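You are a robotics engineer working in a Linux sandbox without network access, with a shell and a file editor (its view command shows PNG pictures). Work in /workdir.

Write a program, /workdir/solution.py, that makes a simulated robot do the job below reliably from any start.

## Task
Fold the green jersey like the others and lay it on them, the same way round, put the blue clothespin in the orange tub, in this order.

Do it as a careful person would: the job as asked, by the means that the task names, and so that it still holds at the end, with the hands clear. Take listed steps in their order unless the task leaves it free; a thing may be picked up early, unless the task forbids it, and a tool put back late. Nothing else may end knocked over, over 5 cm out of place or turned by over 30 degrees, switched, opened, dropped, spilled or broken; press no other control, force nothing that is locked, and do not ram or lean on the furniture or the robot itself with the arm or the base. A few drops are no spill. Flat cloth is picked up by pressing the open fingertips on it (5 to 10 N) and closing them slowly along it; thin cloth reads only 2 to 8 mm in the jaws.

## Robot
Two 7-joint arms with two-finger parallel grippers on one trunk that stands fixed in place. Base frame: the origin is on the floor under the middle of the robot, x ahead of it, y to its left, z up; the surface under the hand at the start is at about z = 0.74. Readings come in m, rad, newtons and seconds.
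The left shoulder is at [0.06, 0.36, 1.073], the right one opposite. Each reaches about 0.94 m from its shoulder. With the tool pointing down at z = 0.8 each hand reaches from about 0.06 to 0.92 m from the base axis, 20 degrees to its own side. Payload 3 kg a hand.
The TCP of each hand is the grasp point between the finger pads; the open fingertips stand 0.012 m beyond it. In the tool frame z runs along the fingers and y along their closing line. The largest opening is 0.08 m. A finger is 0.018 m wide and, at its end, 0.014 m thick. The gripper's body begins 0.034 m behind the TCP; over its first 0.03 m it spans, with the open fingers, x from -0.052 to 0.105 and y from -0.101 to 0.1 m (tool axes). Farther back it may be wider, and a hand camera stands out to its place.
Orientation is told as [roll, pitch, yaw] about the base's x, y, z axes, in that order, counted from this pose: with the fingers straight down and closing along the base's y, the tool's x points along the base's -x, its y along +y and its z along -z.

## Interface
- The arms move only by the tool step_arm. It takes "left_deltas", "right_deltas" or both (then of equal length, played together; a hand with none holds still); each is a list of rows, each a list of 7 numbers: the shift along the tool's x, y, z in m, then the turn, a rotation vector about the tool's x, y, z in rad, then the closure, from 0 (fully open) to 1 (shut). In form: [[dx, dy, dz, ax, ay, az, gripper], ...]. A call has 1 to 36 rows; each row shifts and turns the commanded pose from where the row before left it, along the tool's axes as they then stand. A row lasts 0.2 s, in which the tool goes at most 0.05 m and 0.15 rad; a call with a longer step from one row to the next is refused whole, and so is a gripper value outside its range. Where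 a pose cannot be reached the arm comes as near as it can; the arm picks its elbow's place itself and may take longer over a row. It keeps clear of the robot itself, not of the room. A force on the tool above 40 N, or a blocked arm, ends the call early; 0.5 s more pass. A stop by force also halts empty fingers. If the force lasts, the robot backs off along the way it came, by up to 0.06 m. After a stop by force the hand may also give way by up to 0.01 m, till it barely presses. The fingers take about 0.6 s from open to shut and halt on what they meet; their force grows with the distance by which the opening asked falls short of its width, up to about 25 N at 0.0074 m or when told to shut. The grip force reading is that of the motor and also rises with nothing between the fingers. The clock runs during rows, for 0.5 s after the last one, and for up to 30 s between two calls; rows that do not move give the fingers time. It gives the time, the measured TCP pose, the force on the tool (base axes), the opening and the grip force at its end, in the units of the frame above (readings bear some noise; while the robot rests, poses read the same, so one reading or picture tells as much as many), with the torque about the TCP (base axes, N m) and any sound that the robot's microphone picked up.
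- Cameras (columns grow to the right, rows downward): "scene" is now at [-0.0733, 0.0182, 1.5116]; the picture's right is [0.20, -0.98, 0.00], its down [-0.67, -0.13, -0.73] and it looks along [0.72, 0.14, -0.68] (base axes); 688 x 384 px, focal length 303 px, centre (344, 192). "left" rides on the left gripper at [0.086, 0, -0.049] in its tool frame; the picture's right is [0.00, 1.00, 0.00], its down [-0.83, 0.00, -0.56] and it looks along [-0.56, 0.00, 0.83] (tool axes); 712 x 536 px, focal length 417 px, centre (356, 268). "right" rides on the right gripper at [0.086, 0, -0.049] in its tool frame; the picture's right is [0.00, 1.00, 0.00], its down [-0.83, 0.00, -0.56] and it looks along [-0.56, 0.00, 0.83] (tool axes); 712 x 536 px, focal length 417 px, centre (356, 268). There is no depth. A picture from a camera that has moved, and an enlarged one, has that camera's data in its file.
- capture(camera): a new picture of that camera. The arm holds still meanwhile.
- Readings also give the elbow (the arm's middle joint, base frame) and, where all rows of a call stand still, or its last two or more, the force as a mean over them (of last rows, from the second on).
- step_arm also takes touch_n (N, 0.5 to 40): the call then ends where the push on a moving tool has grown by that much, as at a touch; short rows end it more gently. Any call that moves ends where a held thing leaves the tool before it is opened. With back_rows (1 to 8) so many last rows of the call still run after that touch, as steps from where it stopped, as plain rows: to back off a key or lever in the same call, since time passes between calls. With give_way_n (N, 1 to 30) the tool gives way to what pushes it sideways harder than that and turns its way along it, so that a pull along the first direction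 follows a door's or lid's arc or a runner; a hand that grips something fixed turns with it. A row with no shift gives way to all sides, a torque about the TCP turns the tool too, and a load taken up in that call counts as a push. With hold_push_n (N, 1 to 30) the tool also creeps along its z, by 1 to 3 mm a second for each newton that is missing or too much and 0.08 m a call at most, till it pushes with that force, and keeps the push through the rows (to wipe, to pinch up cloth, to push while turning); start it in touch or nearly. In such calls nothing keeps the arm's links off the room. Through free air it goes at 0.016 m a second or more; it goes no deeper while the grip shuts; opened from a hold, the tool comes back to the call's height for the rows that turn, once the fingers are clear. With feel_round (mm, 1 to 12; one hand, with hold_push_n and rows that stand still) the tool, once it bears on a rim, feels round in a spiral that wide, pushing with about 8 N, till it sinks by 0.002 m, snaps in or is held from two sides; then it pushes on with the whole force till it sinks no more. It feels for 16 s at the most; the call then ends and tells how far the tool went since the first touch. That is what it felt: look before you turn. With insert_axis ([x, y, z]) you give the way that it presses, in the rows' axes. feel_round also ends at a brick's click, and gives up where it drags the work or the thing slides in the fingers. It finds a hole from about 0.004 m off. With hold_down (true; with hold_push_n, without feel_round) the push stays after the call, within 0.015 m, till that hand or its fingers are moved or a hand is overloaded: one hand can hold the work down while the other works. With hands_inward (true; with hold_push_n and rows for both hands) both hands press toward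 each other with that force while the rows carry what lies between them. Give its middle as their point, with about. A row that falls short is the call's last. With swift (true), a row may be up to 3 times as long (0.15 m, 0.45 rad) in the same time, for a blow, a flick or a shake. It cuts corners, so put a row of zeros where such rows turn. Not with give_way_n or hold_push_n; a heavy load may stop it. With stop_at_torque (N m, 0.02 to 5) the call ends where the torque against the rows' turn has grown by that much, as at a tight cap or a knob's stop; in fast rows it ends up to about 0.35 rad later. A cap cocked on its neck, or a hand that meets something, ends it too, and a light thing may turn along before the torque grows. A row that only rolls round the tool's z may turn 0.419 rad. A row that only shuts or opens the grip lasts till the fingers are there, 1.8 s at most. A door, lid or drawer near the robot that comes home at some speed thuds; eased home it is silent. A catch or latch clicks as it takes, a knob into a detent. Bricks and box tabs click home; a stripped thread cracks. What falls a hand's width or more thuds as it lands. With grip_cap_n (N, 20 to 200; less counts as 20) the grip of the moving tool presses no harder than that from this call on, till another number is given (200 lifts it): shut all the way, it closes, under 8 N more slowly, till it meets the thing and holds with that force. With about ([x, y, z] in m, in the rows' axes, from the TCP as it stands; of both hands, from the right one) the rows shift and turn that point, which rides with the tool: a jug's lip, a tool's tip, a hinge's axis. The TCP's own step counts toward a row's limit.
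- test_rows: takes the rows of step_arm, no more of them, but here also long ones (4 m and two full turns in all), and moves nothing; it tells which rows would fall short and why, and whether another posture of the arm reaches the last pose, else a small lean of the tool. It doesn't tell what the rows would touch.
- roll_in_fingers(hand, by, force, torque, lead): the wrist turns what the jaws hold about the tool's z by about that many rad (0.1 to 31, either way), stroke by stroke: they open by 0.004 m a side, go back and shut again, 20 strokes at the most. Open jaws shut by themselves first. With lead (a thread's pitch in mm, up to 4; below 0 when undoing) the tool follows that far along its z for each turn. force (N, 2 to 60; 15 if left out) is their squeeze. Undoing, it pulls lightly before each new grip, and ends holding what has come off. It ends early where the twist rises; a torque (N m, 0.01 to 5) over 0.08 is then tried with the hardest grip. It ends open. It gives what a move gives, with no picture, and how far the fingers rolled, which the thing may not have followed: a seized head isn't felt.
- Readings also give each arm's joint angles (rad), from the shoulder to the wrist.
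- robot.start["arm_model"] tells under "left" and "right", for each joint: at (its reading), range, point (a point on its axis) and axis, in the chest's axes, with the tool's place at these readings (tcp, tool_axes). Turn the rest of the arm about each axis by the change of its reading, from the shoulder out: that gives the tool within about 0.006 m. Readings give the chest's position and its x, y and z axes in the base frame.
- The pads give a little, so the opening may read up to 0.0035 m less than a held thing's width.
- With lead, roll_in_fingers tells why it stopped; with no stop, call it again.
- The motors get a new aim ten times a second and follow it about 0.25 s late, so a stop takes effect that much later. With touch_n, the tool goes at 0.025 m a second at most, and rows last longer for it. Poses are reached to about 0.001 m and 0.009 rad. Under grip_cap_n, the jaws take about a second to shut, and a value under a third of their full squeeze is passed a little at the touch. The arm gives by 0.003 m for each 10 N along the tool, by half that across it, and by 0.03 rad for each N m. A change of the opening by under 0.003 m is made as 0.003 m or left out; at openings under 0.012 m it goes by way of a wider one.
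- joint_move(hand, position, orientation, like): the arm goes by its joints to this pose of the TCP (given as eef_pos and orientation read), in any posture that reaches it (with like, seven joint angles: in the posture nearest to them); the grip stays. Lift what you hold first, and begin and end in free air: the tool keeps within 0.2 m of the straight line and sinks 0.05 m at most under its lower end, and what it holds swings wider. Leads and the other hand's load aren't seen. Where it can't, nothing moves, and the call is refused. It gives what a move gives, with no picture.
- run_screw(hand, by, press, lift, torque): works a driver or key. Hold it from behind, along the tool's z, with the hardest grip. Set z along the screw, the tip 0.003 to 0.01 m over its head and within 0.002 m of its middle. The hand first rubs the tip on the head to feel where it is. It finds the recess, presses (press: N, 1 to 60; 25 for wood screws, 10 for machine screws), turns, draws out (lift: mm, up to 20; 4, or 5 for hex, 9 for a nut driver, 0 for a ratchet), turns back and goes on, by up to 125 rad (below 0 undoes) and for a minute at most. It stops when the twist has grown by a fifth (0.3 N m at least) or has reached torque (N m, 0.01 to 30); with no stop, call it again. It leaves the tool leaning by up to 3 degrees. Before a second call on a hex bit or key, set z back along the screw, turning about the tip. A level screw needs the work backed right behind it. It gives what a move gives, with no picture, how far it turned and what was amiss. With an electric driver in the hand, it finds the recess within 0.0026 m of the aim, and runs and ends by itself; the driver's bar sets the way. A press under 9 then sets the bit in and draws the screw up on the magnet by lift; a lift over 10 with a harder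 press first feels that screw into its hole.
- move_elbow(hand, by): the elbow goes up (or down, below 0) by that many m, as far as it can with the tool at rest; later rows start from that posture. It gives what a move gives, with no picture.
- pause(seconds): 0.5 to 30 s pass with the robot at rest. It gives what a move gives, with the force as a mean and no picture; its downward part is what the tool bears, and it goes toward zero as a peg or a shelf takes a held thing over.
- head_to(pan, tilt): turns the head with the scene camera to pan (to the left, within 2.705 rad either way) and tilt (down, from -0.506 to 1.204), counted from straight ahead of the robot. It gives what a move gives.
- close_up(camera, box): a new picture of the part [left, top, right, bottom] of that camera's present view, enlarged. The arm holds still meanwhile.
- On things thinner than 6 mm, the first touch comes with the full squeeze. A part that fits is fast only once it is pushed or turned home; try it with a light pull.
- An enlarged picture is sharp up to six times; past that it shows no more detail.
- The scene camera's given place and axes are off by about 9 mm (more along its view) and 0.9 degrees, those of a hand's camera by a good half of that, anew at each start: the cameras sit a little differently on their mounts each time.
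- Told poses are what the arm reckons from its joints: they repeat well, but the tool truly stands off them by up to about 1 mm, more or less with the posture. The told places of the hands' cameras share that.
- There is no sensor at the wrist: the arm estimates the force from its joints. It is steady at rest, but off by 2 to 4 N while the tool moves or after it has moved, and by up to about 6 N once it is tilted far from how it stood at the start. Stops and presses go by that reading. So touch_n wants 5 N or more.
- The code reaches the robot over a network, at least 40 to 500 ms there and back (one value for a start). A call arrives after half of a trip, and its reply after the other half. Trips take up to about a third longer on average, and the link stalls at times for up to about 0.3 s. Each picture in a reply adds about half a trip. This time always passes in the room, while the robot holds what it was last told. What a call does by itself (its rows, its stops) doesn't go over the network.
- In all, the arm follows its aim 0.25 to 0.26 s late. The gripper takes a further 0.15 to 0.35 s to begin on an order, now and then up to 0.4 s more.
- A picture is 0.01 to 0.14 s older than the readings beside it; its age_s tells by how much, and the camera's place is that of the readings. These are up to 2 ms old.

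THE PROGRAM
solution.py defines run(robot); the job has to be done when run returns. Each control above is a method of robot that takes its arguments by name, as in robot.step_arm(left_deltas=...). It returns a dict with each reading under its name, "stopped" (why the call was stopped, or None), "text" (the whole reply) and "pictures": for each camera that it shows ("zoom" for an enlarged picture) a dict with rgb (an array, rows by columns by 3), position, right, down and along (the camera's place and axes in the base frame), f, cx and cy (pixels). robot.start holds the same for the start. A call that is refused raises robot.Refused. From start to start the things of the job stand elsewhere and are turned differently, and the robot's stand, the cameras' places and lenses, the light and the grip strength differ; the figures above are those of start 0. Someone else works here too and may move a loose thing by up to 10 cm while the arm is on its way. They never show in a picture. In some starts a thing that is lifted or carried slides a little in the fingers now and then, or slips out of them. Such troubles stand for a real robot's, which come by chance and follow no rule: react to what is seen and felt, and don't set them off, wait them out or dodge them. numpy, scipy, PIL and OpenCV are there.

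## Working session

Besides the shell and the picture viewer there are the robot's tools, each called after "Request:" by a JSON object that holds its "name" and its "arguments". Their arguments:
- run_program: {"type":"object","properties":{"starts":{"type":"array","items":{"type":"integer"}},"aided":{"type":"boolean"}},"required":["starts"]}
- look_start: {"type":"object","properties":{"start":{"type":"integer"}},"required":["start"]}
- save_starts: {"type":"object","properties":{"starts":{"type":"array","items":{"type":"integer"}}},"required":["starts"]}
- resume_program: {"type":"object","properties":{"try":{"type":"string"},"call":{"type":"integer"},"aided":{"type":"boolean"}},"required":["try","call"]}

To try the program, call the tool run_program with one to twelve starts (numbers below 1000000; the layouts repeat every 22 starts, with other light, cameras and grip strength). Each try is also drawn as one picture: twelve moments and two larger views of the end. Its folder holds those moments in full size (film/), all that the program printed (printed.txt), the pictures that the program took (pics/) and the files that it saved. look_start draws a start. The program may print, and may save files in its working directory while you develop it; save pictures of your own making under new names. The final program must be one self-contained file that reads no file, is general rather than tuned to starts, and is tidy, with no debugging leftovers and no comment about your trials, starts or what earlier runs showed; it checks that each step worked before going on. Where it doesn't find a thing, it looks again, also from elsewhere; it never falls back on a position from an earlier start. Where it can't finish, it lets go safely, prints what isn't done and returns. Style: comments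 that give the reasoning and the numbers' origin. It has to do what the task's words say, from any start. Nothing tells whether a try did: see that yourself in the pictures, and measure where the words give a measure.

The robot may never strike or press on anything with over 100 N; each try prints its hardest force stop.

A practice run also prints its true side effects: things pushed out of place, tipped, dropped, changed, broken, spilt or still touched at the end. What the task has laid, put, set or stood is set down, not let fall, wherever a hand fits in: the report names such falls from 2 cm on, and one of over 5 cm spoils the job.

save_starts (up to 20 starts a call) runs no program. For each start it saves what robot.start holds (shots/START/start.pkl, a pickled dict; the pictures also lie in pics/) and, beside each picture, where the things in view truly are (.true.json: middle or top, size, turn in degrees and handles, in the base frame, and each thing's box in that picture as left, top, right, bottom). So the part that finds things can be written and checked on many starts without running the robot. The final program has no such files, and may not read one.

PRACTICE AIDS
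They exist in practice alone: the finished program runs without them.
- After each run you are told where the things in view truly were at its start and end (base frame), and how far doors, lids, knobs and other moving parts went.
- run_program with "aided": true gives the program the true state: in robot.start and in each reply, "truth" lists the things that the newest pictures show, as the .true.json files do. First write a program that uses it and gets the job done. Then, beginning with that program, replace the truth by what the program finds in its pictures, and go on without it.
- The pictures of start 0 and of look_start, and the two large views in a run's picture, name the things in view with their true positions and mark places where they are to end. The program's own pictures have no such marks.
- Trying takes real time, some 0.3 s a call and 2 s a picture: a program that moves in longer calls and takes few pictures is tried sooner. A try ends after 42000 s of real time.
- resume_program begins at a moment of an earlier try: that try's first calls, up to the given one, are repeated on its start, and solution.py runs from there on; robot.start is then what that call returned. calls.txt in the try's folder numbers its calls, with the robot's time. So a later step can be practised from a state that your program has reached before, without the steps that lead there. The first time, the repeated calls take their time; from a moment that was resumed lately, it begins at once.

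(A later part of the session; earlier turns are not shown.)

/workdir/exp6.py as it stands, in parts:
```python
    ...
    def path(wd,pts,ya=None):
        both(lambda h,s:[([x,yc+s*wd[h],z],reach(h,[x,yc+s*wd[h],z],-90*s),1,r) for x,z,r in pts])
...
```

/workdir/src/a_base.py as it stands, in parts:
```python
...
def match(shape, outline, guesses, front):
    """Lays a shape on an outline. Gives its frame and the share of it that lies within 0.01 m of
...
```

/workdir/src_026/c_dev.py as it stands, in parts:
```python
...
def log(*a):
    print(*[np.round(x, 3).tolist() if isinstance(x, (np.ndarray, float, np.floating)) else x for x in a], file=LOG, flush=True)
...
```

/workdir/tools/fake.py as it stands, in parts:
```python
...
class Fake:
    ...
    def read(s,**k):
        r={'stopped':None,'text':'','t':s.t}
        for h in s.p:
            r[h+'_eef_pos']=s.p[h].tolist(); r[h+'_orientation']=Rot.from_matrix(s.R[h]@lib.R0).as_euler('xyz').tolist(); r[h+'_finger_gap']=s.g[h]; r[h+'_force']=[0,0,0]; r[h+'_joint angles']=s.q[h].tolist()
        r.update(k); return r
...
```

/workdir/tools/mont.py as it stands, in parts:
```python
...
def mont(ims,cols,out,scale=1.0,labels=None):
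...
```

```bash
cd /workdir; python3 tools/mont.py view/a.png 4 0.5 runs/026_start{374,376,378,380,381,383,385,387,389,394,395}/top*_strip.png runs/027_start414/top*_strip.png runs/015_start{89,90,93,94,96,97,99,103}/top*strip*.png 2>&1 | tail -3; cat tools/mont.py; ls runs/015_start89
```

```text
    if im.ndim==2: im=cv2.cvtColor(im,cv2.COLOR_GRAY2BGR)
       ^^^^^^^
AttributeError: 'NoneType' object has no attribute 'ndim'
import sys,cv2,numpy as np
def mont(ims,cols,out,scale=1.0,labels=None):
    L=[]
    for i,im in enumerate(ims):
        if isinstance(im,str):
            lab=im[-28:]; im=cv2.imread(im)
        else: lab=''
        if labels: lab=labels[i]
        if im.ndim==2: im=cv2.cvtColor(im,cv2.COLOR_GRAY2BGR)
        im=cv2.resize(im,None,fx=scale,fy=scale,interpolation=cv2.INTER_AREA)
        cv2.putText(im,str(lab),(3,14),0,0.45,(0,0,0),3);cv2.putText(im,str(lab),(3,14),0,0.45,(0,255,255),1)
        L.append(im)
    h=max(i.shape[0] for i in L);w=max(i.shape[1] for i in L)
    rows=(len(L)+cols-1)//cols
    M=np.zeros((rows*h,cols*w,3),np.uint8)
    for i,im in enumerate(L):
        M[i//cols*h:i//cols*h+im.shape[0],i%cols*w:i%cols*w+im.shape[1]]=im
    cv2.imwrite(out,M)
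if __name__=='__main__':
    mont(sys.argv[4:],int(sys.argv[2]),sys.argv[1],float(sys.argv[3]))
calls.txt
film
film.png
log.txt
pics
printed.txt
solution.py
top01_take_tip.png
top02_take_tip.png
top03_spread.png
top04_flat_jersey.png
top05_fold_near_side.png
top06_strip.png
top07_bundle.png
top08__fold.png
top09_check_on_pile.png
top10_check_on_pile.png
```

```bash
cd /workdir; python3 - <<'E'
import glob,sys,cv2
sys.path.insert(0,'tools')
from mont import mont
fs=[]
for p in ['runs/026_start*/top*_strip.png','runs/027_start414/top*_strip.png','runs/015_start*/top*_strip.png']:
    fs+=sorted(glob.glob(p))
print(len(fs), cv2.imread(fs[0]).shape)
mont(fs[:24],4,'view/a.png',0.55)
E
```

```text
23 (260, 300, 3)
```

View /workdir/view/a.png

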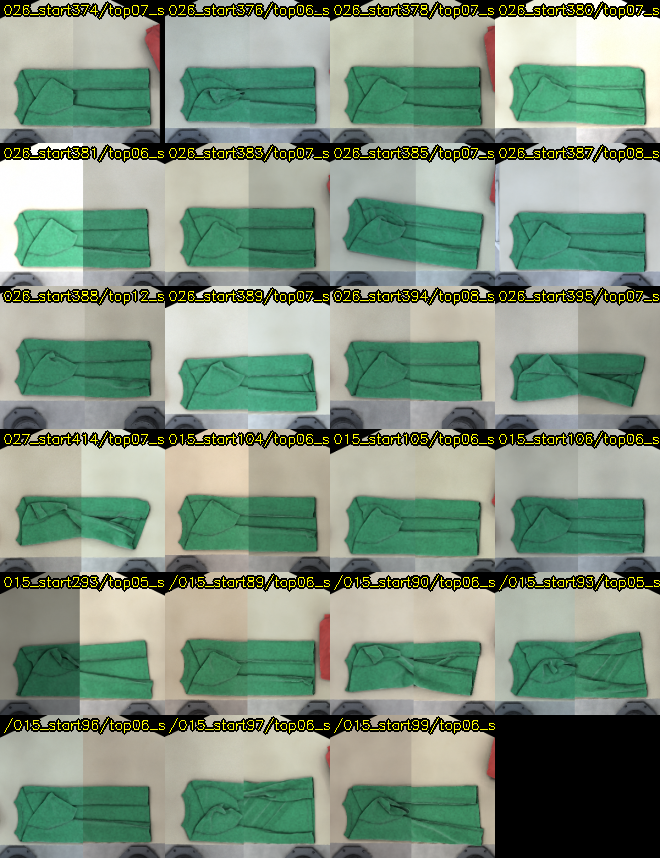

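```bash
cd /workdir; python3 - <<'E'
import glob,sys,cv2
sys.path.insert(0,'tools')
from mont import mont
fs=[]
for s in ['026_start395','027_start414','015_start90','026_start376','026_start385','026_start374']:
    for k in ['fold_near_side','strip']:
        fs.append(sorted(glob.glob(f'runs/{s}/top*_{k}.png'))[0])
mont(fs,4,'view/a.png',1.3)
E
for s in 026_start395 027_start414 015_start90 026_start376 026_start374; do echo == $s; grep -n "fold_near_side" runs/$s/log.txt | head -14 | cut -c1-260; done
```

```text
== 026_start395
126:#91 fold_near_side/pinch   real 26 t 198.2 | l n11 [0.5418, 0.102, 0.7549] F[-1.1, 1.8, 12.0] gap 0.0398 q[0.2, 0.6, 0.3, 2.2, -0.4, 0.4, -0.8] | r n11 [0.6329, -0.2316, 0.7547] F[-1.6, -1.8, 7.4] gap 0.0398 q[0.3, 0.7, -0.1, 2.0, 0.2, 0.4, -1.5]
127:#92 fold_near_side/pinch   real 209 t 205.2 | l n3 [0.542, 0.102, 0.7549] F[-0.9, -0.8, 9.6] gap 0.0042 q[0.2, 0.6, 0.3, 2.2, -0.4, 0.4, -0.8] | r n3 [0.6334, -0.2314, 0.7547] F[0.7, -1.4, 7.9] gap 0.0045 q[0.3, 0.7, -0.1, 2.0, 0.2, 0.4, -1.5]
128:#93 fold_and_lay/fold_near_side   real 186 t 210.5 | l n18 [0.6366, 0.102, 0.7717] F[1.2, -0.2, 0.1] gap 0.0042 q[0.1, 0.7, 0.3, 1.8, -0.3, 0.6, -0.9] | r n18 [0.5424, -0.2316, 0.7665] F[-1.0, 1.9, -0.3] gap 0.0045 q[0.4, 0.5, -0.1, 2.4, 0.2, 0.3, -1.4]
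129:#94 fold_near_side/release   real 225 t 217.2 | l n5 [0.6719, 0.1027, 0.831] F[-1.9, -0.8, -1.3] gap 0.0302 q[0.1, 0.7, 0.3, 1.7, -0.3, 0.8, -1.0] | r n5 [0.5773, -0.2314, 0.825] F[-0.2, 0.4, -1.3] gap 0.0305 q[0.4, 0.4, -0.1, 2.3, 0.1, 0.5, -1.4]
130:#95 fold_near_side/wipe   real 69 t 220.3 | l n11 [0.6862, 0.1023, 0.8198] F[-0.2, 0.5, -0.4] gap 0.0101 q[0.1, 0.8, 0.3, 1.7, -0.3, 0.8, -1.0]
== 027_start414
119:#87 fold_near_side/pinch   real 52 t 138.5 | l n11 [0.5395, 0.0367, 0.755] F[-1.6, 1.0, 9.0] gap 0.0398 q[0.4, 0.7, 0.2, 2.1, -0.3, 0.4, -0.8] | r n11 [0.6333, -0.3011, 0.7542] F[-1.8, 0.6, 6.6] gap 0.0398 q[0.2, 0.6, -0.1, 2.1, 0.2, 0.4, -1.6]
120:#88 fold_near_side/pinch   real 386 t 145.5 | l n3 [0.5395, 0.0356, 0.7551] F[1.6, -1.4, 10.2] gap 0.0046 q[0.4, 0.7, 0.2, 2.1, -0.3, 0.4, -0.8] | r n3 [0.6343, -0.3006, 0.7543] F[-1.2, 1.0, 6.5] gap 0.0048 q[0.2, 0.6, -0.1, 2.1, 0.1, 0.4, -1.6]
121:#89 fold_and_lay/fold_near_side   real 295 t 150.4 | l n18 [0.6383, 0.0407, 0.7718] F[-1.1, 0.7, -0.6] gap 0.0043 q[0.3, 0.8, 0.2, 1.7, -0.2, 0.7, -0.9] | r n18 [0.5406, -0.2983, 0.7651] F[-0.7, 2.0, 0.7] gap 0.0046 q[0.3, 0.5, -0.1, 2.4, 0.2, 0.3, -1.6]
122:#90 fold_near_side/release   real 239 t 156.8 | l n5 [0.6734, 0.0399, 0.832] F[1.7, -2.2, -0.3] gap 0.0305 q[0.3, 0.8, 0.2, 1.6, -0.2, 0.8, -1.0] | r n5 [0.5757, -0.2982, 0.8252] F[1.0, 0.8, 1.2] gap 0.0305 q[0.3, 0.4, -0.2, 2.3, 0.1, 0.5, -1.5]
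123:#91 fold_near_side/wipe   real 103 t 159.5 | l n11 [0.6878, 0.0419, 0.8227] F[0.7, 1.8, -1.5] gap 0.0103 q[0.3, 0.8, 0.2, 1.5, -0.2, 0.8, -1.0]
== 015_start90
94:#66 fold_near_side/from_above   real 4 t 127.9 | l n6 [0.6894, 0.2357, 1.0487] F[-0.7, 0.0, 0.7] gap 0.0799 q[0.1, 0.3, 0.1, 1.7, -0.0, 1.1, -1.3] | r n6 [0.689, -0.2457, 1.0495] F[1.5, 2.0, 0.2] gap 0.0799 q[0.4, 0.3, -0.2, 1.7, 0.1, 1.1, -1.4]
95:#67 fold_near_side/from_above capture left real 2 t None
96:#68 fold_near_side/from_above capture right real 2 t None
101:#69 fold_near_side/pinch   real 187 t 138.1 | l n14 [0.538, 0.1222, 0.7549] F[-0.8, 1.8, 8.3] gap 0.0041 q[0.3, 0.6, 0.1, 2.2, -0.2, 0.4, -1.0] | r n14 [0.5961, -0.2197, 0.7546] F[-0.1, 0.8, 6.4] gap 0.0051 q[0.4, 0.6, -0.1, 2.2, 0.2, 0.4, -1.4]
102:#70 _fold/fold_near_side   real 149 t 143.1 | l n18 [0.6445, 0.1038, 0.7726] F[-0.6, 0.9, 0.2] gap 0.0037 q[0.3, 0.7, 0.1, 1.8, -0.1, 0.6, -1.1] | r n18 [0.5646, -0.2354, 0.7661] F[0.0, 2.1, 1.1] gap 0.0034 q[0.4, 0.5, -0.2, 2.3, 0.2, 0.4, -1.5]
== 026_start376
110:#79 fold_near_side/pinch   real 26 t 175.5 | l n11 [0.5455, 0.0978, 0.7564] F[-0.3, 0.7, 0.7] gap 0.0405 q[0.3, 0.6, 0.2, 2.2, -0.2, 0.4, -0.9] | r n11 [0.6263, -0.2334, 0.7541] F[-2.0, -0.5, 8.1] gap 0.04 q[0.3, 0.6, -0.1, 2.1, 0.1, 0.4, -1.4]
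111:#80 fold_near_side/pinch   real 238 t 182.8 | l n3 [0.5463, 0.0983, 0.7571] F[0.0, 1.3, 1.2] gap 0.0008 q[0.3, 0.6, 0.2, 2.2, -0.2, 0.4, -0.9] | r n3 [0.6265, -0.233, 0.7541] F[1.9, -0.2, 7.5] gap 0.0046 q[0.3, 0.6, -0.1, 2.1, 0.1, 0.4, -1.4]
113:#82 fold_near_side/pinch   real 66 t 186.8 | l n5 [0.551, 0.0977, 0.7565] F[-0.8, 0.8, 1.4] gap 0.0478 q[0.3, 0.6, 0.2, 2.1, -0.2, 0.4, -0.9]
114:#83 fold_near_side/pinch   real 137 t 191.0 | l n3 [0.5508, 0.0972, 0.7563] F[-0.5, 0.8, 1.6] gap 0.0024 q[0.3, 0.6, 0.2, 2.1, -0.2, 0.4, -0.9]
116:#85 fold_near_side/pinch   real 60 t 199.3 | l n5 [0.556, 0.0968, 0.756] F[-2.2, -0.2, 1.8] gap 0.0564 q[0.3, 0.6, 0.2, 2.1, -0.2, 0.4, -0.9]
117:#86 fold_near_side/pinch   real 95 t 202.2 | l n3 [0.5562, 0.0969, 0.7559] F[-1.2, 0.6, 1.5] gap 0.0035 q[0.3, 0.6, 0.2, 2.1, -0.2, 0.4, -0.9]
118:#87 fold_and_lay/fold_near_side   real 170 t 206.8 | l n18 [0.6288, 0.1037, 0.7785] F[0.4, 0.8, 1.9] gap 0.0035 q[0.3, 0.7, 0.2, 1.9, -0.2, 0.6, -1.0] | r n18 [0.5575, -0.2277, 0.7653] F[-0.1, 0.4, 1.4] gap 0.0043 q[0.3, 0.5, -0.1, 2.3, 0.1, 0.3, -1.4]
119:#88 fold_near_side/release   real 242 t 213.9 | l n5 [0.6655, 0.0991, 0.8447] F[1.2, 1.0, 1.8] gap 0.0305 q[0.2, 0.6, 0.2, 1.8, -0.2, 0.7, -1.1] | r n5 [0.5925, -0.2279, 0.8252] F[0.6, 1.0, 0.2] gap 0.0305 q[0.4, 0.4, -0.1, 2.2, 0.1, 0.5, -1.4]
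120:#89 fold_near_side/wipe   real 48 t 217.1 | l n11 [0.6813, 0.0991, 0.8255] F[-0.3, 1.4, 0.6] gap 0.0105 q[0.2, 0.7, 0.2, 1.7, -0.2, 0.8, -1.1]
== 026_start374
118:#85 fold_near_side/pinch   real 24 t 144.5 | l n11 [0.5369, 0.2358, 0.7548] F[0.9, 1.4, 4.8] gap 0.0403 q[0.1, 0.5, 0.1, 2.4, -0.2, 0.3, -1.2] | r n11 [0.6254, -0.1001, 0.7545] F[-0.3, 1.0, 3.5] gap 0.0397 q[0.7, 0.7, -0.2, 1.9, 0.3, 0.5, -1.3]
119:#86 fold_near_side/pinch   real 261 t 151.9 | l n3 [0.5369, 0.2355, 0.7548] F[1.0, 1.8, 4.6] gap 0.0038 q[0.1, 0.5, 0.1, 2.4, -0.2, 0.3, -1.2] | r n3 [0.6256, -0.0999, 0.7544] F[-0.4, 0.2, 4.7] gap 0.0032 q[0.7, 0.7, -0.2, 1.9, 0.3, 0.5, -1.3]
120:#87 fold_and_lay/fold_near_side   real 164 t 156.2 | l n18 [0.6372, 0.2005, 0.7733] F[1.5, 0.7, -1.3] gap 0.0038 q[0.2, 0.6, 0.1, 2.0, -0.1, 0.5, -1.2] | r n18 [0.5436, -0.1351, 0.767] F[-0.1, -0.2, 0.5] gap 0.0032 q[0.7, 0.6, -0.2, 2.2, 0.3, 0.4, -1.4]
121:#88 fold_near_side/release   real 67 t 158.2 | l n5 [0.6722, 0.1997, 0.8332] F[0.9, 1.5, -0.8] gap 0.0298 q[0.1, 0.6, 0.1, 1.9, -0.1, 0.7, -1.2] | r n5 [0.5771, -0.1328, 0.8287] F[-0.5, 0.6, -0.6] gap 0.0301 q[0.7, 0.5, -0.3, 2.2, 0.2, 0.6, -1.3]
122:#89 fold_near_side/wipe   real 47 t 161.0 | l n11 [0.6873, 0.2008, 0.819] F[0.4, 0.7, -1.3] gap 0.0096 q[0.1, 0.7, 0.1, 1.8, -0.1, 0.7, -1.2]
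```

View /workdir/view/a.png

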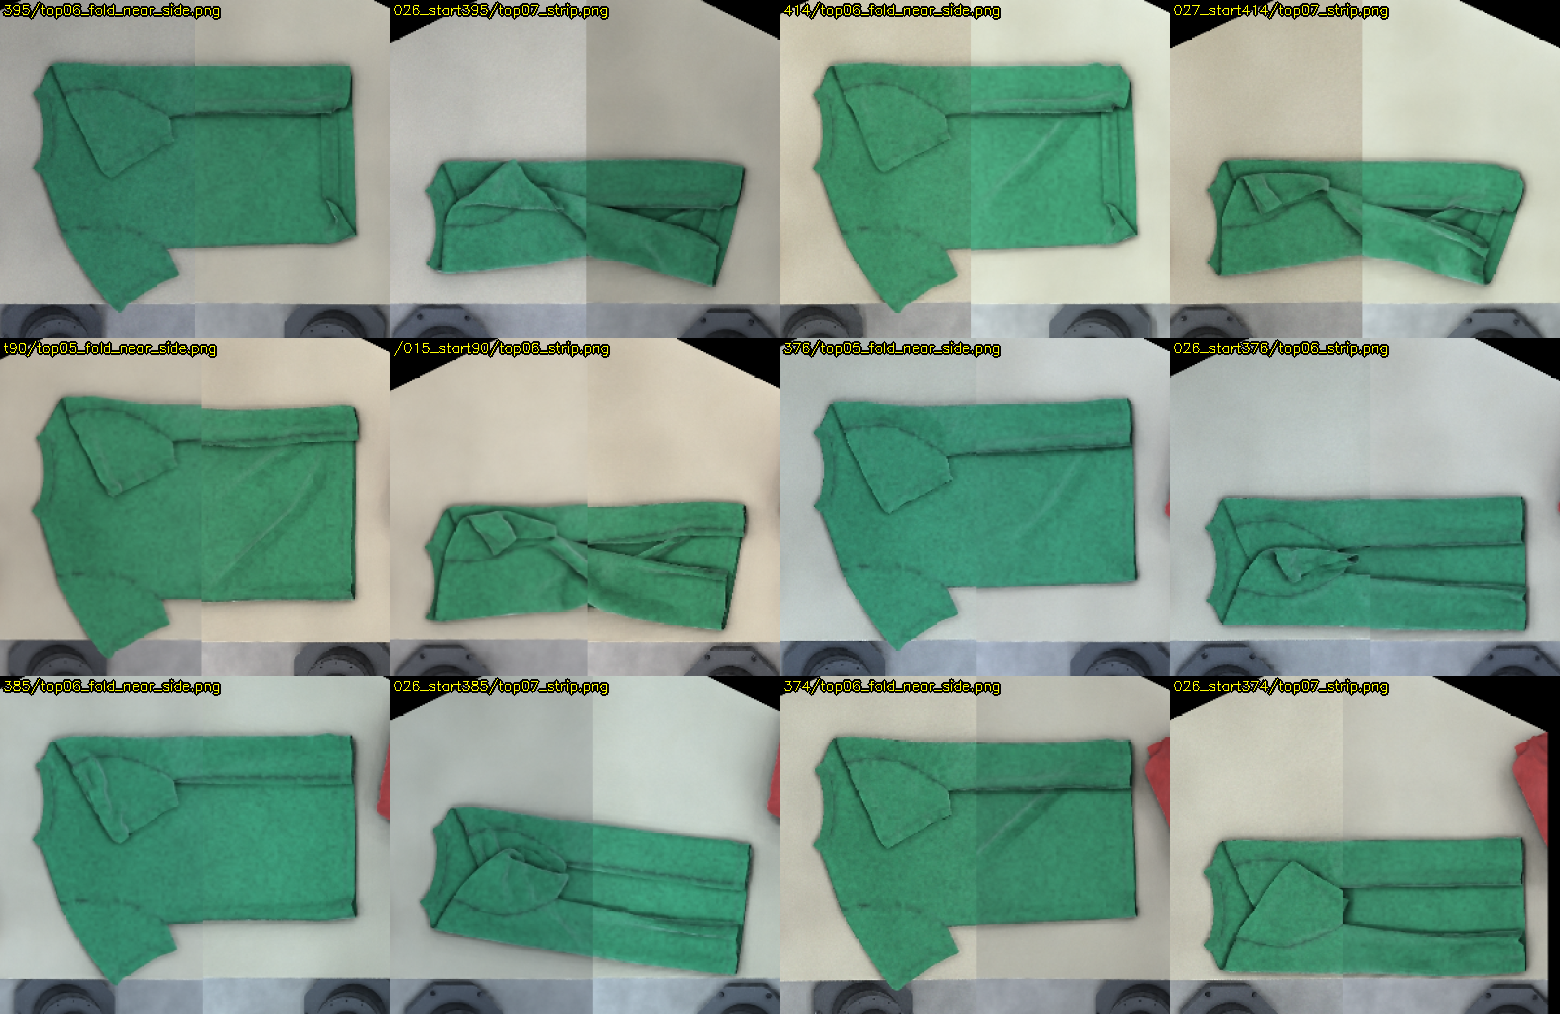

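```bash
cd /workdir; sed -n 90,98p runs/026_start395/calls.txt | cut -c1-400; echo; sed -n 86,94p runs/027_start414/calls.txt | cut -c1-400; echo; sed -n 100,112p runs/015_start90/log.txt | cut -c1-300; cat src/c_dev.py; ls runs/027_start414/film runs/026_start395/film
```

```text
90 194.9 s capture
91 198.2 s step_arm
92 205.2 s step_arm
93 210.5 s step_arm
94 217.2 s step_arm
95 220.3 s step_arm
96 222.4 s step_arm
97 222.7 s capture
98 223.3 s capture

86 135.7 s capture
87 138.5 s step_arm
88 145.5 s step_arm
89 150.4 s step_arm
90 156.8 s step_arm
91 159.5 s step_arm
92 161.3 s step_arm
93 161.3 s capture
94 161.4 s capture

SOFT the first side fold is crooked
#69 fold_near_side/pinch   real 187 t 138.1 | l n14 [0.538, 0.1222, 0.7549] F[-0.8, 1.8, 8.3] gap 0.0041 q[0.3, 0.6, 0.1, 2.2, -0.2, 0.4, -1.0] | r n14 [0.5961, -0.2197, 0.7546] F[-0.1, 0.8, 6.4] gap 0.0051 q[0.4, 0.6, -0.1, 2.2, 0.2, 0.4, -1.4]
#70 _fold/fold_near_side   real 149 t 143.1 | l n18 [0.6445, 0.1038, 0.7726] F[-0.6, 0.9, 0.2] gap 0.0037 q[0.3, 0.7, 0.1, 1.8, -0.1, 0.6, -1.1] | r n18 [0.5646, -0.2354, 0.7661] F[0.0, 2.1, 1.1] gap 0.0034 q[0.4, 0.5, -0.2, 2.3, 0.2, 0.4, -1.5]
#71 _free/release   real 204 t 150.3 | l n5 [0.6799, 0.1035, 0.8322] F[-0.2, 0.7, -0.1] gap 0.0299 q[0.3, 0.7, 0.1, 1.7, -0.1, 0.7, -1.1] | r n5 [0.5995, -0.2348, 0.8259] F[-0.2, 1.9, 0.6] gap 0.0303 q[0.4, 0.4, -0.2, 2.2, 0.2, 0.5, -1.5]
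#72 _free/wipe   real 43 t 153.1 | l n11 [0.6942, 0.1043, 0.819] F[-0.8, 2.1, -0.7] gap 0.0099 q[0.3, 0.7, 0.1, 1.6, -0.1, 0.8, -1.1]
#73 strip/from_above   real 34 t 155.7 | l n6 [0.6401, 0.2348, 1.0498] F[-0.8, 0.2, 0.8] gap 0.0799 q[0.1, 0.2, 0.1, 1.9, -0.0, 1.1, -1.3] | r n6 [0.64, -0.2448, 1.049] F[0.3, 1.6, 1.2] gap 0.0799 q[0.4, 0.2, -0.2, 1.9, 0.0, 1.1, -1.4]
#74 strip/from_above capture left real 2 t None
#75 strip/from_above capture right real 2 t None
   J {'own_corners': [[0.686, -0.239, 0.754], [0.619, -0.215, 0.755], [0.659, 0.145, 0.78], [0.58, 0.129, 0.753]], 'neck': [0.6, 0.229, 0.742], 'top_z': 0.78, 'lies_open': 0.44}
SOFT the second side fold is crooked
   strip (F(0.632,-0.232 88.5), [[-0.099, 0.095], [-0.07, 0.086], [-0.093, 0.077]], np.float64(0.477))
#76 fold_in_half/take_shoulders   real 6 t 159.8 | l n12 [0.7025, 0.2041, 0.9809] F[-0.7, 1.7, -0.2] gap 0.0398 q[-0.0, 0.4, 0.3, 1.7, -0.1, 1.0, -2.9] | r n12 [0.5698, -0.1506, 0.9304] F[1.2, 1.8, 1.6] gap 0.0401 q[0.5, 0.2, -0.1, 2.2, 0.0, 0.7, -2.7]
#77 fold_in_half/take_shoulders   real 5 t 162.6 | r n10 [0.5686, 0.2182, 0.7821] F[1.8, 2.5, 0.1] gap 0.0401 q[1.1, 1.0, -0.4, 1.5, -0.6, 0.2, -1.8]


# ============================================================================ development only
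import os, time, traceback, re
LOG = open('log.txt', 'w')
def log(*a):
    print(*[np.round(x, 3).tolist() if isinstance(x, (np.ndarray, float, np.floating)) else x for x in a], file=LOG, flush=True)
Frame.__repr__ = lambda s: f'F({s.origin[0]:.3f},{s.origin[1]:.3f} {s.yaw:.1f}' + ('' if s.size is None else f' {s.size[0]:.3f}x{s.size[1]:.3f}') + ')'
class Spy:
    def __init__(s, r): s.r, s.start, s.Refused, s.n, s.truth = r, r.start, r.Refused, 0, {}; s.note(r.start)
    def note(s, r):
        for t in r.get('truth') or []: s.truth[t['name']] = t
    def __getattr__(s, name):
        def call(**k):
            t = time.time(); s.n += 1; r = getattr(s.r, name)(**k); s.note(r)
            who = [f.name for f in traceback.extract_stack() if f.name not in ('call', 'move', 'run', '<module>', 'wrapped', 'picture', '<lambda>', '<listcomp>')][-2:]
            msg = f'#{s.n} {"/".join(who)} {name if name != "step_arm" else ""} {k.get("camera", "")} real {time.time() - t:.0f} t {r.get("t")}'
            if name == 'step_arm':
                for h in HANDS:
                    if h + '_deltas' in k: msg += f' | {h[0]} n{len(k[h + "_deltas"])} {r[h + "_eef_pos"]} F{r[h + "_force"]} gap {r[h + "_finger_gap"]} q{np.round(r[h + "_joint angles"], 1).tolist()}'
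                extra = [l[:230] for l in r['text'].split('\n') if l and not l.startswith(('t:', 'left_', 'right_', 'chest', 'head', 'left joints', 'right joints'))]
                if r['stopped'] or extra: msg += f' !! {r["stopped"]} {extra}'
            log(msg); return r
        return call
def spied(owner, name, show=lambda r: r):
    f = getattr(owner, name) if owner else globals()[name]
    def wrapped(*a, **k):
        r = f(*a, **k); log('  ', name, show(r)); return r
    setattr(owner, name, wrapped) if owner else globals().__setitem__(name, wrapped)
for n in ('find_pile', 'find_thing', 'match', 'squared'): spied(None, n)
spied(None, 'table_edge', lambda r: r and round(r, 3))
spied(Job, 'parking'); spied(Job, 'hem_under_hands', lambda r: np.array(r))
spied(Job, 'strip', lambda r: (r[0], [np.round(crossings(r[1], 1, v), 3).tolist() for v in (0.03, 0.24, 0.42)], round(r[1][:, 1].max(), 3)))
_low = Job.lowest_corner
def _lowest(self, *a):
    r = _low(self, *a); J = self.robot.truth.get('green soccer jersey')
    log('   lowest', r[0], 'breadth', r[1], 'true', min(J['own_corners'], key=lambda c: c[2]) if J else None); return r
Job.lowest_corner = _lowest
_cloth = Job.cloth; COUNT = [0]
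def _save(self, pictures, z=TABLE + 0.005):
    img = redraw(pictures[0], np.ascontiguousarray(pictures[0]['rgb']), z)
    if len(pictures) == 2:
        c = int((MAP_CORNER[1] - (pictures[0]['position'][1] + pictures[1]['position'][1]) / 2) / CELL)
        img[:, c:] = redraw(pictures[1], np.ascontiguousarray(pictures[1]['rgb']), z)[:, c:]
    who = [f.name for f in traceback.extract_stack() if f.name not in ('_save', 'from_above', 'wrapped')][-1]
    COUNT[0] += 1
    try: r = _cloth(self, pictures, z); y = (r[0][:, 1].min() + r[0][:, 1].max()) / 2
    except Setback: r = None; y = 0
    c = int(np.clip((MAP_CORNER[1] - y) / CELL - 150, 0, 700))
    cv2.imwrite(f'top{COUNT[0]:02d}_{who}.png', img[60:320, c:c + 300, ::-1])
    J = self.robot.truth.get('green soccer jersey')
    if J: log('   J', {k: J[k] for k in ('own_corners', 'neck', 'top_z', 'lies_open')})
    if r is None: raise Setback('the jersey is not where it should be')
    return r
Job.cloth = _save
_init = Setback.__init__
def _said(self, *a): log('SETBACK', *a); Exception.__init__(self, *a)
Setback.__init__ = _said
START = int(re.findall(r'\d+', os.getcwd())[-1])
_run = run
def run(robot):
    spy = Spy(robot)
    try: _run(spy)
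    except Exception: log(traceback.format_exc()); raise
    log('end', {k: (t.get('centre'), t.get('yaw')) for k, t in spy.truth.items() if 'centre' in t})
runs/026_start395/film:
00_0s.png
01_23s.png
02_62s.png
03_89s.png
04_110s.png
05_161s.png
06_205s.png
07_263s.png
08_290s.png
09_360s.png
10_420s.png
11_461s.png

runs/027_start414/film:
00_0s.png
01_25s.png
02_47s.png
03_70s.png
04_89s.png
05_117s.png
06_157s.png
07_190s.png
08_209s.png
09_241s.png
10_264s.png
11_285s.png
```

```bash
cd /workdir; python3 - <<'E'
import glob,re
# durations of every release call, with stage and gap before
import collections
rows=[]
for d in sorted(glob.glob('runs/02[2367]_start*')):
    try: L=open(d+'/log.txt').read().split('\n')
    except: continue
    last=None;prev=None
    for l in L:
        m=re.match(r'#(\d+) (\S+)\s+real (\d+) t ([\d.]+) \|(.*)',l)
        if not m: continue
        t=float(m.group(4))
        if m.group(2).endswith('/release') and prev:
            rows.append((m.group(2),round(t-last,1),d[5:],m.group(1),re.findall(r'gap ([\d.]+)',prev),re.findall(r'n(\d+) ',m.group(5))))
        last=t;prev=m.group(5)
by=collections.defaultdict(list)
for r in rows: by[r[0]].append(r)
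for k,v in by.items():
    print(k,len(v),sorted(x[1] for x in v))
E
```

```text
carry/release 125 [1.5, 1.5, 1.5, 1.5, 1.5, 1.5, 1.6, 1.6, 1.6, 1.6, 1.6, 1.6, 1.6, 1.6, 1.6, 1.6, 1.6, 1.6, 1.6, 1.6, 1.6, 1.6, 1.6, 1.6, 1.6, 1.6, 1.6, 1.6, 1.6, 1.6, 1.6, 1.6, 1.6, 1.6, 1.7, 1.7, 1.7, 1.7, 1.7, 1.7, 1.7, 1.7, 1.7, 1.7, 1.7, 1.7, 1.7, 1.7, 1.7, 1.7, 1.7, 1.7, 1.7, 1.7, 1.7, 1.8, 1.8, 1.8, 1.8, 1.8, 1.8, 1.8, 1.8, 1.8, 1.8, 1.8, 1.8, 1.8, 1.8, 1.8, 1.8, 1.8, 1.8, 1.9, 1.9, 1.9, 1.9, 1.9, 1.9, 1.9, 1.9, 1.9, 1.9, 1.9, 1.9, 2.0, 2.0, 2.0, 2.0, 2.0, 2.0, 2.0, 2.0, 2.0, 2.0, 2.0, 2.0, 2.0, 2.0, 2.0, 2.1, 2.1, 2.1, 2.1, 2.2, 2.2, 2.4, 2.4, 2.4, 2.5, 2.5, 2.6, 2.6, 2.6, 2.6, 2.7, 2.7, 2.7, 2.7, 2.7, 2.7, 2.8, 2.9, 3.0, 3.4]
lay_away/release 99 [1.5, 1.5, 1.6, 1.6, 1.6, 1.6, 1.6, 1.6, 1.6, 1.6, 1.7, 1.7, 1.7, 1.7, 1.7, 1.7, 1.7, 1.7, 1.7, 1.7, 1.7, 1.7, 1.8, 1.8, 1.8, 1.8, 1.8, 1.8, 1.8, 1.8, 1.8, 1.8, 1.8, 1.8, 1.8, 1.8, 1.8, 1.8, 1.8, 1.8, 1.8, 1.8, 1.9, 1.9, 1.9, 1.9, 1.9, 1.9, 1.9, 1.9, 2.0, 2.0, 2.0, 2.0, 2.0, 2.0, 2.0, 2.1, 2.1, 2.1, 2.1, 2.1, 2.1, 2.1, 2.2, 2.2, 2.2, 2.2, 2.2, 2.3, 2.3, 2.3, 2.3, 2.4, 2.4, 2.4, 2.5, 2.5, 2.6, 2.6, 2.6, 2.7, 2.7, 2.7, 6.0, 6.1, 6.1, 6.1, 6.1, 6.1, 6.1, 6.1, 6.3, 6.3, 6.4, 6.5, 6.6, 6.7, 6.8]
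pinch/release 22 [1.6, 1.7, 1.8, 1.9, 2.0, 2.0, 2.1, 2.2, 2.4, 2.5, 2.6, 2.9, 3.0, 3.0, 3.0, 6.4, 6.5, 6.6, 6.9, 7.0, 7.0, 7.6]
fold_near_side/release 40 [2.0, 2.0, 2.0, 2.0, 2.1, 2.1, 2.1, 2.1, 2.1, 2.1, 2.1, 2.1, 2.1, 2.1, 2.1, 2.1, 2.2, 2.2, 2.2, 2.2, 2.2, 2.2, 2.2, 2.2, 2.3, 2.3, 2.4, 2.4, 2.5, 2.5, 2.5, 2.6, 2.6, 6.4, 6.4, 6.5, 6.7, 6.7, 6.7, 7.1]
fold_in_half/release 51 [1.7, 1.9, 2.0, 2.0, 2.0, 2.0, 2.0, 2.0, 2.0, 2.0, 2.0, 2.0, 2.0, 2.0, 2.0, 2.0, 2.1, 2.1, 2.1, 2.1, 2.1, 2.1, 2.1, 2.1, 2.2, 2.2, 2.2, 2.2, 2.3, 2.3, 2.3, 2.3, 2.3, 2.3, 2.3, 2.3, 2.3, 2.3, 2.4, 2.4, 2.4, 2.4, 2.5, 2.5, 2.8, 2.8, 2.9, 4.1, 6.6, 6.6, 6.7]
drag_pile/release 49 [1.1, 1.1, 1.1, 1.1, 1.2, 1.2, 1.2, 1.2, 1.2, 1.2, 1.2, 1.2, 1.2, 1.3, 1.3, 1.3, 1.3, 1.3, 1.3, 1.3, 1.3, 1.3, 1.3, 1.3, 1.4, 1.4, 1.4, 1.4, 1.4, 1.4, 1.4, 1.4, 1.4, 1.4, 1.5, 1.5, 1.5, 1.5, 1.5, 1.5, 1.6, 1.6, 1.6, 1.6, 1.6, 1.7, 1.7, 1.7, 2.3]
lay_on_pile/release 22 [2.0, 2.0, 2.1, 2.1, 2.2, 2.2, 2.3, 2.3, 2.3, 2.6, 2.6, 2.8, 2.9, 6.4, 6.4, 6.5, 6.6, 6.7, 6.7, 6.8, 7.3, 7.4]
pin_into_tub/release 19 [1.4, 1.4, 1.5, 1.5, 1.5, 1.5, 1.6, 1.6, 1.7, 1.7, 1.8, 1.8, 1.9, 1.9, 1.9, 1.9, 2.1, 2.1, 2.3]
lay_aside/release 89 [1.4, 1.5, 1.6, 1.6, 1.6, 1.6, 1.6, 1.6, 1.6, 1.6, 1.6, 1.6, 1.7, 1.7, 1.7, 1.7, 1.7, 1.7, 1.7, 1.7, 1.7, 1.7, 1.7, 1.7, 1.7, 1.7, 1.7, 1.7, 1.7, 1.7, 1.7, 1.7, 1.7, 1.7, 1.8, 1.8, 1.8, 1.8, 1.8, 1.8, 1.8, 1.8, 1.8, 1.9, 1.9, 1.9, 1.9, 1.9, 1.9, 1.9, 1.9, 1.9, 2.0, 2.0, 2.1, 2.1, 2.1, 2.1, 2.1, 2.1, 2.1, 2.1, 2.1, 2.1, 2.2, 2.2, 2.2, 2.3, 2.3, 2.4, 2.4, 2.5, 2.6, 2.6, 2.6, 2.7, 2.7, 2.7, 2.9, 2.9, 3.2, 3.4, 3.7, 3.8, 3.8, 3.9, 4.7, 6.2, 6.3]
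let_go/release 88 [1.2, 1.2, 1.2, 1.3, 1.3, 1.3, 1.3, 1.3, 1.4, 1.5, 1.5, 1.5, 1.5, 1.5, 1.5, 1.5, 1.5, 1.6, 1.6, 1.6, 1.6, 1.6, 1.6, 1.6, 1.6, 1.6, 1.6, 1.6, 1.6, 1.7, 1.7, 1.7, 1.7, 1.7, 1.7, 1.7, 1.7, 1.7, 1.7, 1.7, 1.7, 1.7, 1.7, 1.7, 1.7, 1.8, 1.8, 1.8, 1.8, 1.8, 1.8, 1.8, 1.8, 1.8, 1.9, 1.9, 1.9, 1.9, 1.9, 1.9, 1.9, 1.9, 1.9, 1.9, 2.0, 2.0, 2.0, 2.0, 2.0, 2.0, 2.0, 2.0, 2.0, 2.1, 2.1, 2.2, 2.2, 2.4, 2.9, 3.2, 3.2, 3.5, 3.5, 3.7, 3.9, 4.7, 5.0, 6.0]
take_tip/release 8 [1.6, 1.6, 1.6, 1.7, 1.9, 2.0, 2.3, 2.4]
take/release 3 [1.3, 1.8, 2.4]
take_diagonal/release 60 [1.6, 1.6, 1.6, 1.7, 1.7, 1.7, 1.7, 1.7, 1.7, 1.7, 1.7, 1.7, 1.7, 1.7, 1.7, 1.7, 1.7, 1.7, 1.8, 1.8, 1.8, 1.8, 1.8, 1.8, 1.8, 1.8, 1.8, 1.8, 1.8, 1.9, 1.9, 1.9, 1.9, 1.9, 1.9, 1.9, 1.9, 1.9, 1.9, 1.9, 2.0, 2.0, 2.0, 2.0, 2.0, 2.0, 2.0, 2.0, 2.0, 2.0, 2.1, 2.2, 2.3, 2.3, 2.4, 2.4, 2.5, 2.5, 2.7, 2.7]
```

```bash
cd /workdir; for d in runs/015_start* runs/014_start*; do echo $d $(grep -c "_free/wipe\|near_side/wipe" $d/log.txt) $(grep -h "^PLAN" $d/log.txt | cut -c1-120) $(grep -h "   strip" $d/log.txt | cut -c1-130|head -1); done; python3 - <<'E'
import glob,sys,cv2
sys.path.insert(0,'tools')
from mont import mont
im=cv2.imread('runs/027_start414/film/06_157s.png'); print(im.shape)
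fs=sorted(glob.glob('runs/014_start*/top*_strip.png'))
mont(fs[:12],4,'view/a.png',1.2)
E
```

```text
runs/015_start103 0 PLAN (-0.085, 0.13, 0) hem -0.295 front 0.503 ends [-0.864, 0.365] pile F(0.714,-0.591 23.4 0.199x0.224)
runs/015_start104 1 PLAN (0.075, 0.075, 0) hem -0.24 front 0.517 ends [-0.786, 0.471] pile F(0.757,-0.489 -16.6 0.207x0.234) strip (F(0.632,-0.250 89.1), [[-0.096, 0.1], [-0.098, 0.096], [-0.097, 0.102]], np.float64(0.501))
runs/015_start105 0 PLAN (0.075, 0.13, 0) hem -0.16 front 0.509 ends [-0.68, 0.575] pile F(0.759,-0.333 -28.4 0.209x0.236) strip (F(0.618,-0.158 88.5), [[-0.099, 0.099], [-0.099, 0.097], [-0.102, 0.104]], np.float64(0.486))
runs/015_start106 1 PLAN (0.045, 0.16, 0) hem -0.275 front 0.514 ends [-0.862, 0.385] pile F(0.694,-0.537 16.0 0.199x0.223) strip (F(0.627,-0.280 89.7), [[-0.095, 0.097], [-0.101, 0.099], [-0.098, 0.103]], np.float64(0.484))
runs/015_start293 0 PLAN (0.075, 0.13, 0) hem -0.24 front 0.507 ends [-0.778, 0.473] pile F(0.687,-0.512 12.5 0.199x0.222) strip (F(0.620,-0.254 89.4), [[-0.098, 0.11], [-0.098, 0.09], [-0.092, 0.088]], np.float64(0.49))
runs/015_start89 0 PLAN (0.075, 0.13, 0) hem -0.12 front 0.515 ends [-0.578, 0.693] pile F(0.700,-0.251 -2.1 0.203x0.229) strip (F(0.632,-0.126 90.0), [[-0.098, 0.098], [-0.098, 0.1], [-0.094, 0.102]], np.float64(0.486))
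runs/015_start90 1 PLAN (0.075, 0.075, 0) hem -0.24 front 0.51 ends [-0.786, 0.474] pile F(0.774,-0.426 -21.9 0.202x0.228) strip (F(0.632,-0.232 88.5), [[-0.099, 0.095], [-0.07, 0.086], [-0.093, 0.077]], np.float64(0.477))
runs/015_start93 0 PLAN (-0.085, 0.1, 0) hem -0.24 front 0.512 ends [-0.775, 0.486] pile F(0.718,-0.480 30.9 0.200x0.227) strip (F(0.640,-0.254 92.8), [[-0.113, 0.121], [-0.101, 0.097], [-0.092, 0.108]], np.float64(0.487))
runs/015_start94 0 PLAN (0.075, 0.1, 0) hem -0.283 front 0.52 ends [-0.872, 0.377] pile F(0.734,-0.519 -10.0 0.195x0.220)
runs/015_start96 1 PLAN (0.01, 0.16, 0.06) hem -0.3 front 0.509 ends [-0.877, 0.36] pile F(0.745,-0.639 19.3 0.199x0.223) strip (F(0.621,-0.306 90.3), [[-0.101, 0.099], [-0.097, 0.099], [-0.096, 0.104]], np.float64(0.492))
runs/015_start97 0 PLAN (0.075, 0.1, 0) hem -0.24 front 0.509 ends [-0.775, 0.472] pile F(0.765,-0.420 15.3 0.210x0.233) strip (F(0.626,-0.260 89.7), [[-0.11, 0.126], [-0.108, 0.11], [-0.105, 0.114]], np.float64(0.482))
runs/015_start99 0 PLAN (0.075, 0.1, 0) hem -0.204 front 0.509 ends [-0.668, 0.568] pile F(0.836,-0.357 -16.8 0.200x0.224) strip (F(0.615,-0.214 88.5), [[-0.105, 0.107], [-0.099, 0.097], [-0.096, 0.098]], np.float64(0.497))
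runs/014_start271 0 PLAN ('side', 0.13, 25) hem -0.24 front 0.508 ends [-0.773, 0.506] pile F(0.688,-0.510 12.7 0.204x0.229) strip (F(0.613,-0.252 86.3), [[-0.095, 0.106], [-0.104, 0.094], [-0.098, 0.093]], np.float64(0.488))
runs/014_start66 0 PLAN ('side', 0.2, 0) hem -0.1 front 0.518 ends [-0.572, 0.673] pile F(0.793,-0.261 20.7 0.204x0.229) strip (F(0.636,-0.142 90.0), [[-0.094, 0.088], [-0.096, 0.104], [-0.1, 0.106]], np.float64(0.49))
runs/014_start68 0 PLAN ('side', 0.12, 0) hem -0.24 front 0.514 ends [-0.778, 0.478] pile F(0.778,-0.419 -21.5 0.197x0.222) strip (F(0.634,-0.247 92.2), [[-0.102, 0.095], [-0.094, 0.101], [-0.097, 0.106]], np.float64(0.484))
runs/014_start69 0 PLAN ('side', 0.1, 0) hem -0.24 front 0.513 ends [-0.766, 0.48] pile F(0.761,-0.485 13.7 0.198x0.223) strip (F(0.628,-0.246 90.3), [[-0.098, 0.098], [-0.095, 0.095], [-0.092, 0.096]], np.float64(0.488))
runs/014_start70 0 PLAN ('hang', 'side', 0.028) hem -0.223 front 0.507 ends [-0.667, 0.594] pile F(0.758,-0.360 5.4 0.203x0.228) strip (F(0.615,-0.224 88.8), [[-0.102, 0.107], [-0.104, 0.104], [-0.1, 0.102]], np.float64(0.477))
runs/014_start72 0 PLAN ('hang', 'crease', 0.028) hem -0.28 front 0.512 ends [-0.854, 0.38] pile F(0.731,-0.505 -10.8 0.208x0.231) strip (F(0.628,-0.280 89.4), [[-0.096, 0.096], [-0.102, 0.104], [-0.096, 0.104]], np.float64(0.478))
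runs/014_start74 0 PLAN ('side', 0.16, 0) hem -0.268 front 0.509 ends [-0.874, 0.392] pile F(0.745,-0.636 19.8 0.202x0.227) strip (F(0.616,-0.274 88.5), [[-0.097, 0.094], [-0.098, 0.102], [-0.101, 0.107]], np.float64(0.484))
runs/014_start75 0 PLAN ('side', 0.16, 0) hem -0.24 front 0.516 ends [-0.78, 0.473] pile F(0.770,-0.424 16.1 0.200x0.224) strip (F(0.629,-0.248 89.1), [[-0.095, 0.103], [-0.095, 0.095], [-0.096, 0.097]], np.float64(0.491))
runs/014_start82 0 PLAN ('hang', 'crease', 0.016) hem -0.24 front 0.514 ends [-0.781, 0.482] pile F(0.754,-0.488 -16.5 0.205x0.232) strip (F(0.629,-0.248 89.7), [[-0.099, 0.101], [-0.097, 0.099], [-0.094, 0.101]], np.float64(0.492))
runs/014_start83 0 PLAN ('side', 0.085, 0) hem -0.164 front 0.51 ends [-0.676, 0.573] pile F(0.757,-0.331 -27.9 0.202x0.226)
runs/014_start84 0 PLAN ('hang', 'side', 0.016) hem -0.292 front 0.508 ends [-0.874, 0.368] pile F(0.689,-0.544 16.4 0.205x0.230) strip (F(0.619,-0.292 88.8), [[-0.098, 0.102], [-0.101, 0.106], [-0.102, 0.108]], np.float64(0.495))
runs/014_start85 0 PLAN ('side', 0.13, 0) hem -0.227 front 0.513 ends [-0.67, 0.577] pile F(0.761,-0.391 20.5 0.209x0.235) strip (F(0.625,-0.228 89.7), [[-0.099, 0.089], [-0.111, 0.095], [-0.108, 0.124]], np.float64(0.49))
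(400, 640, 3)
```

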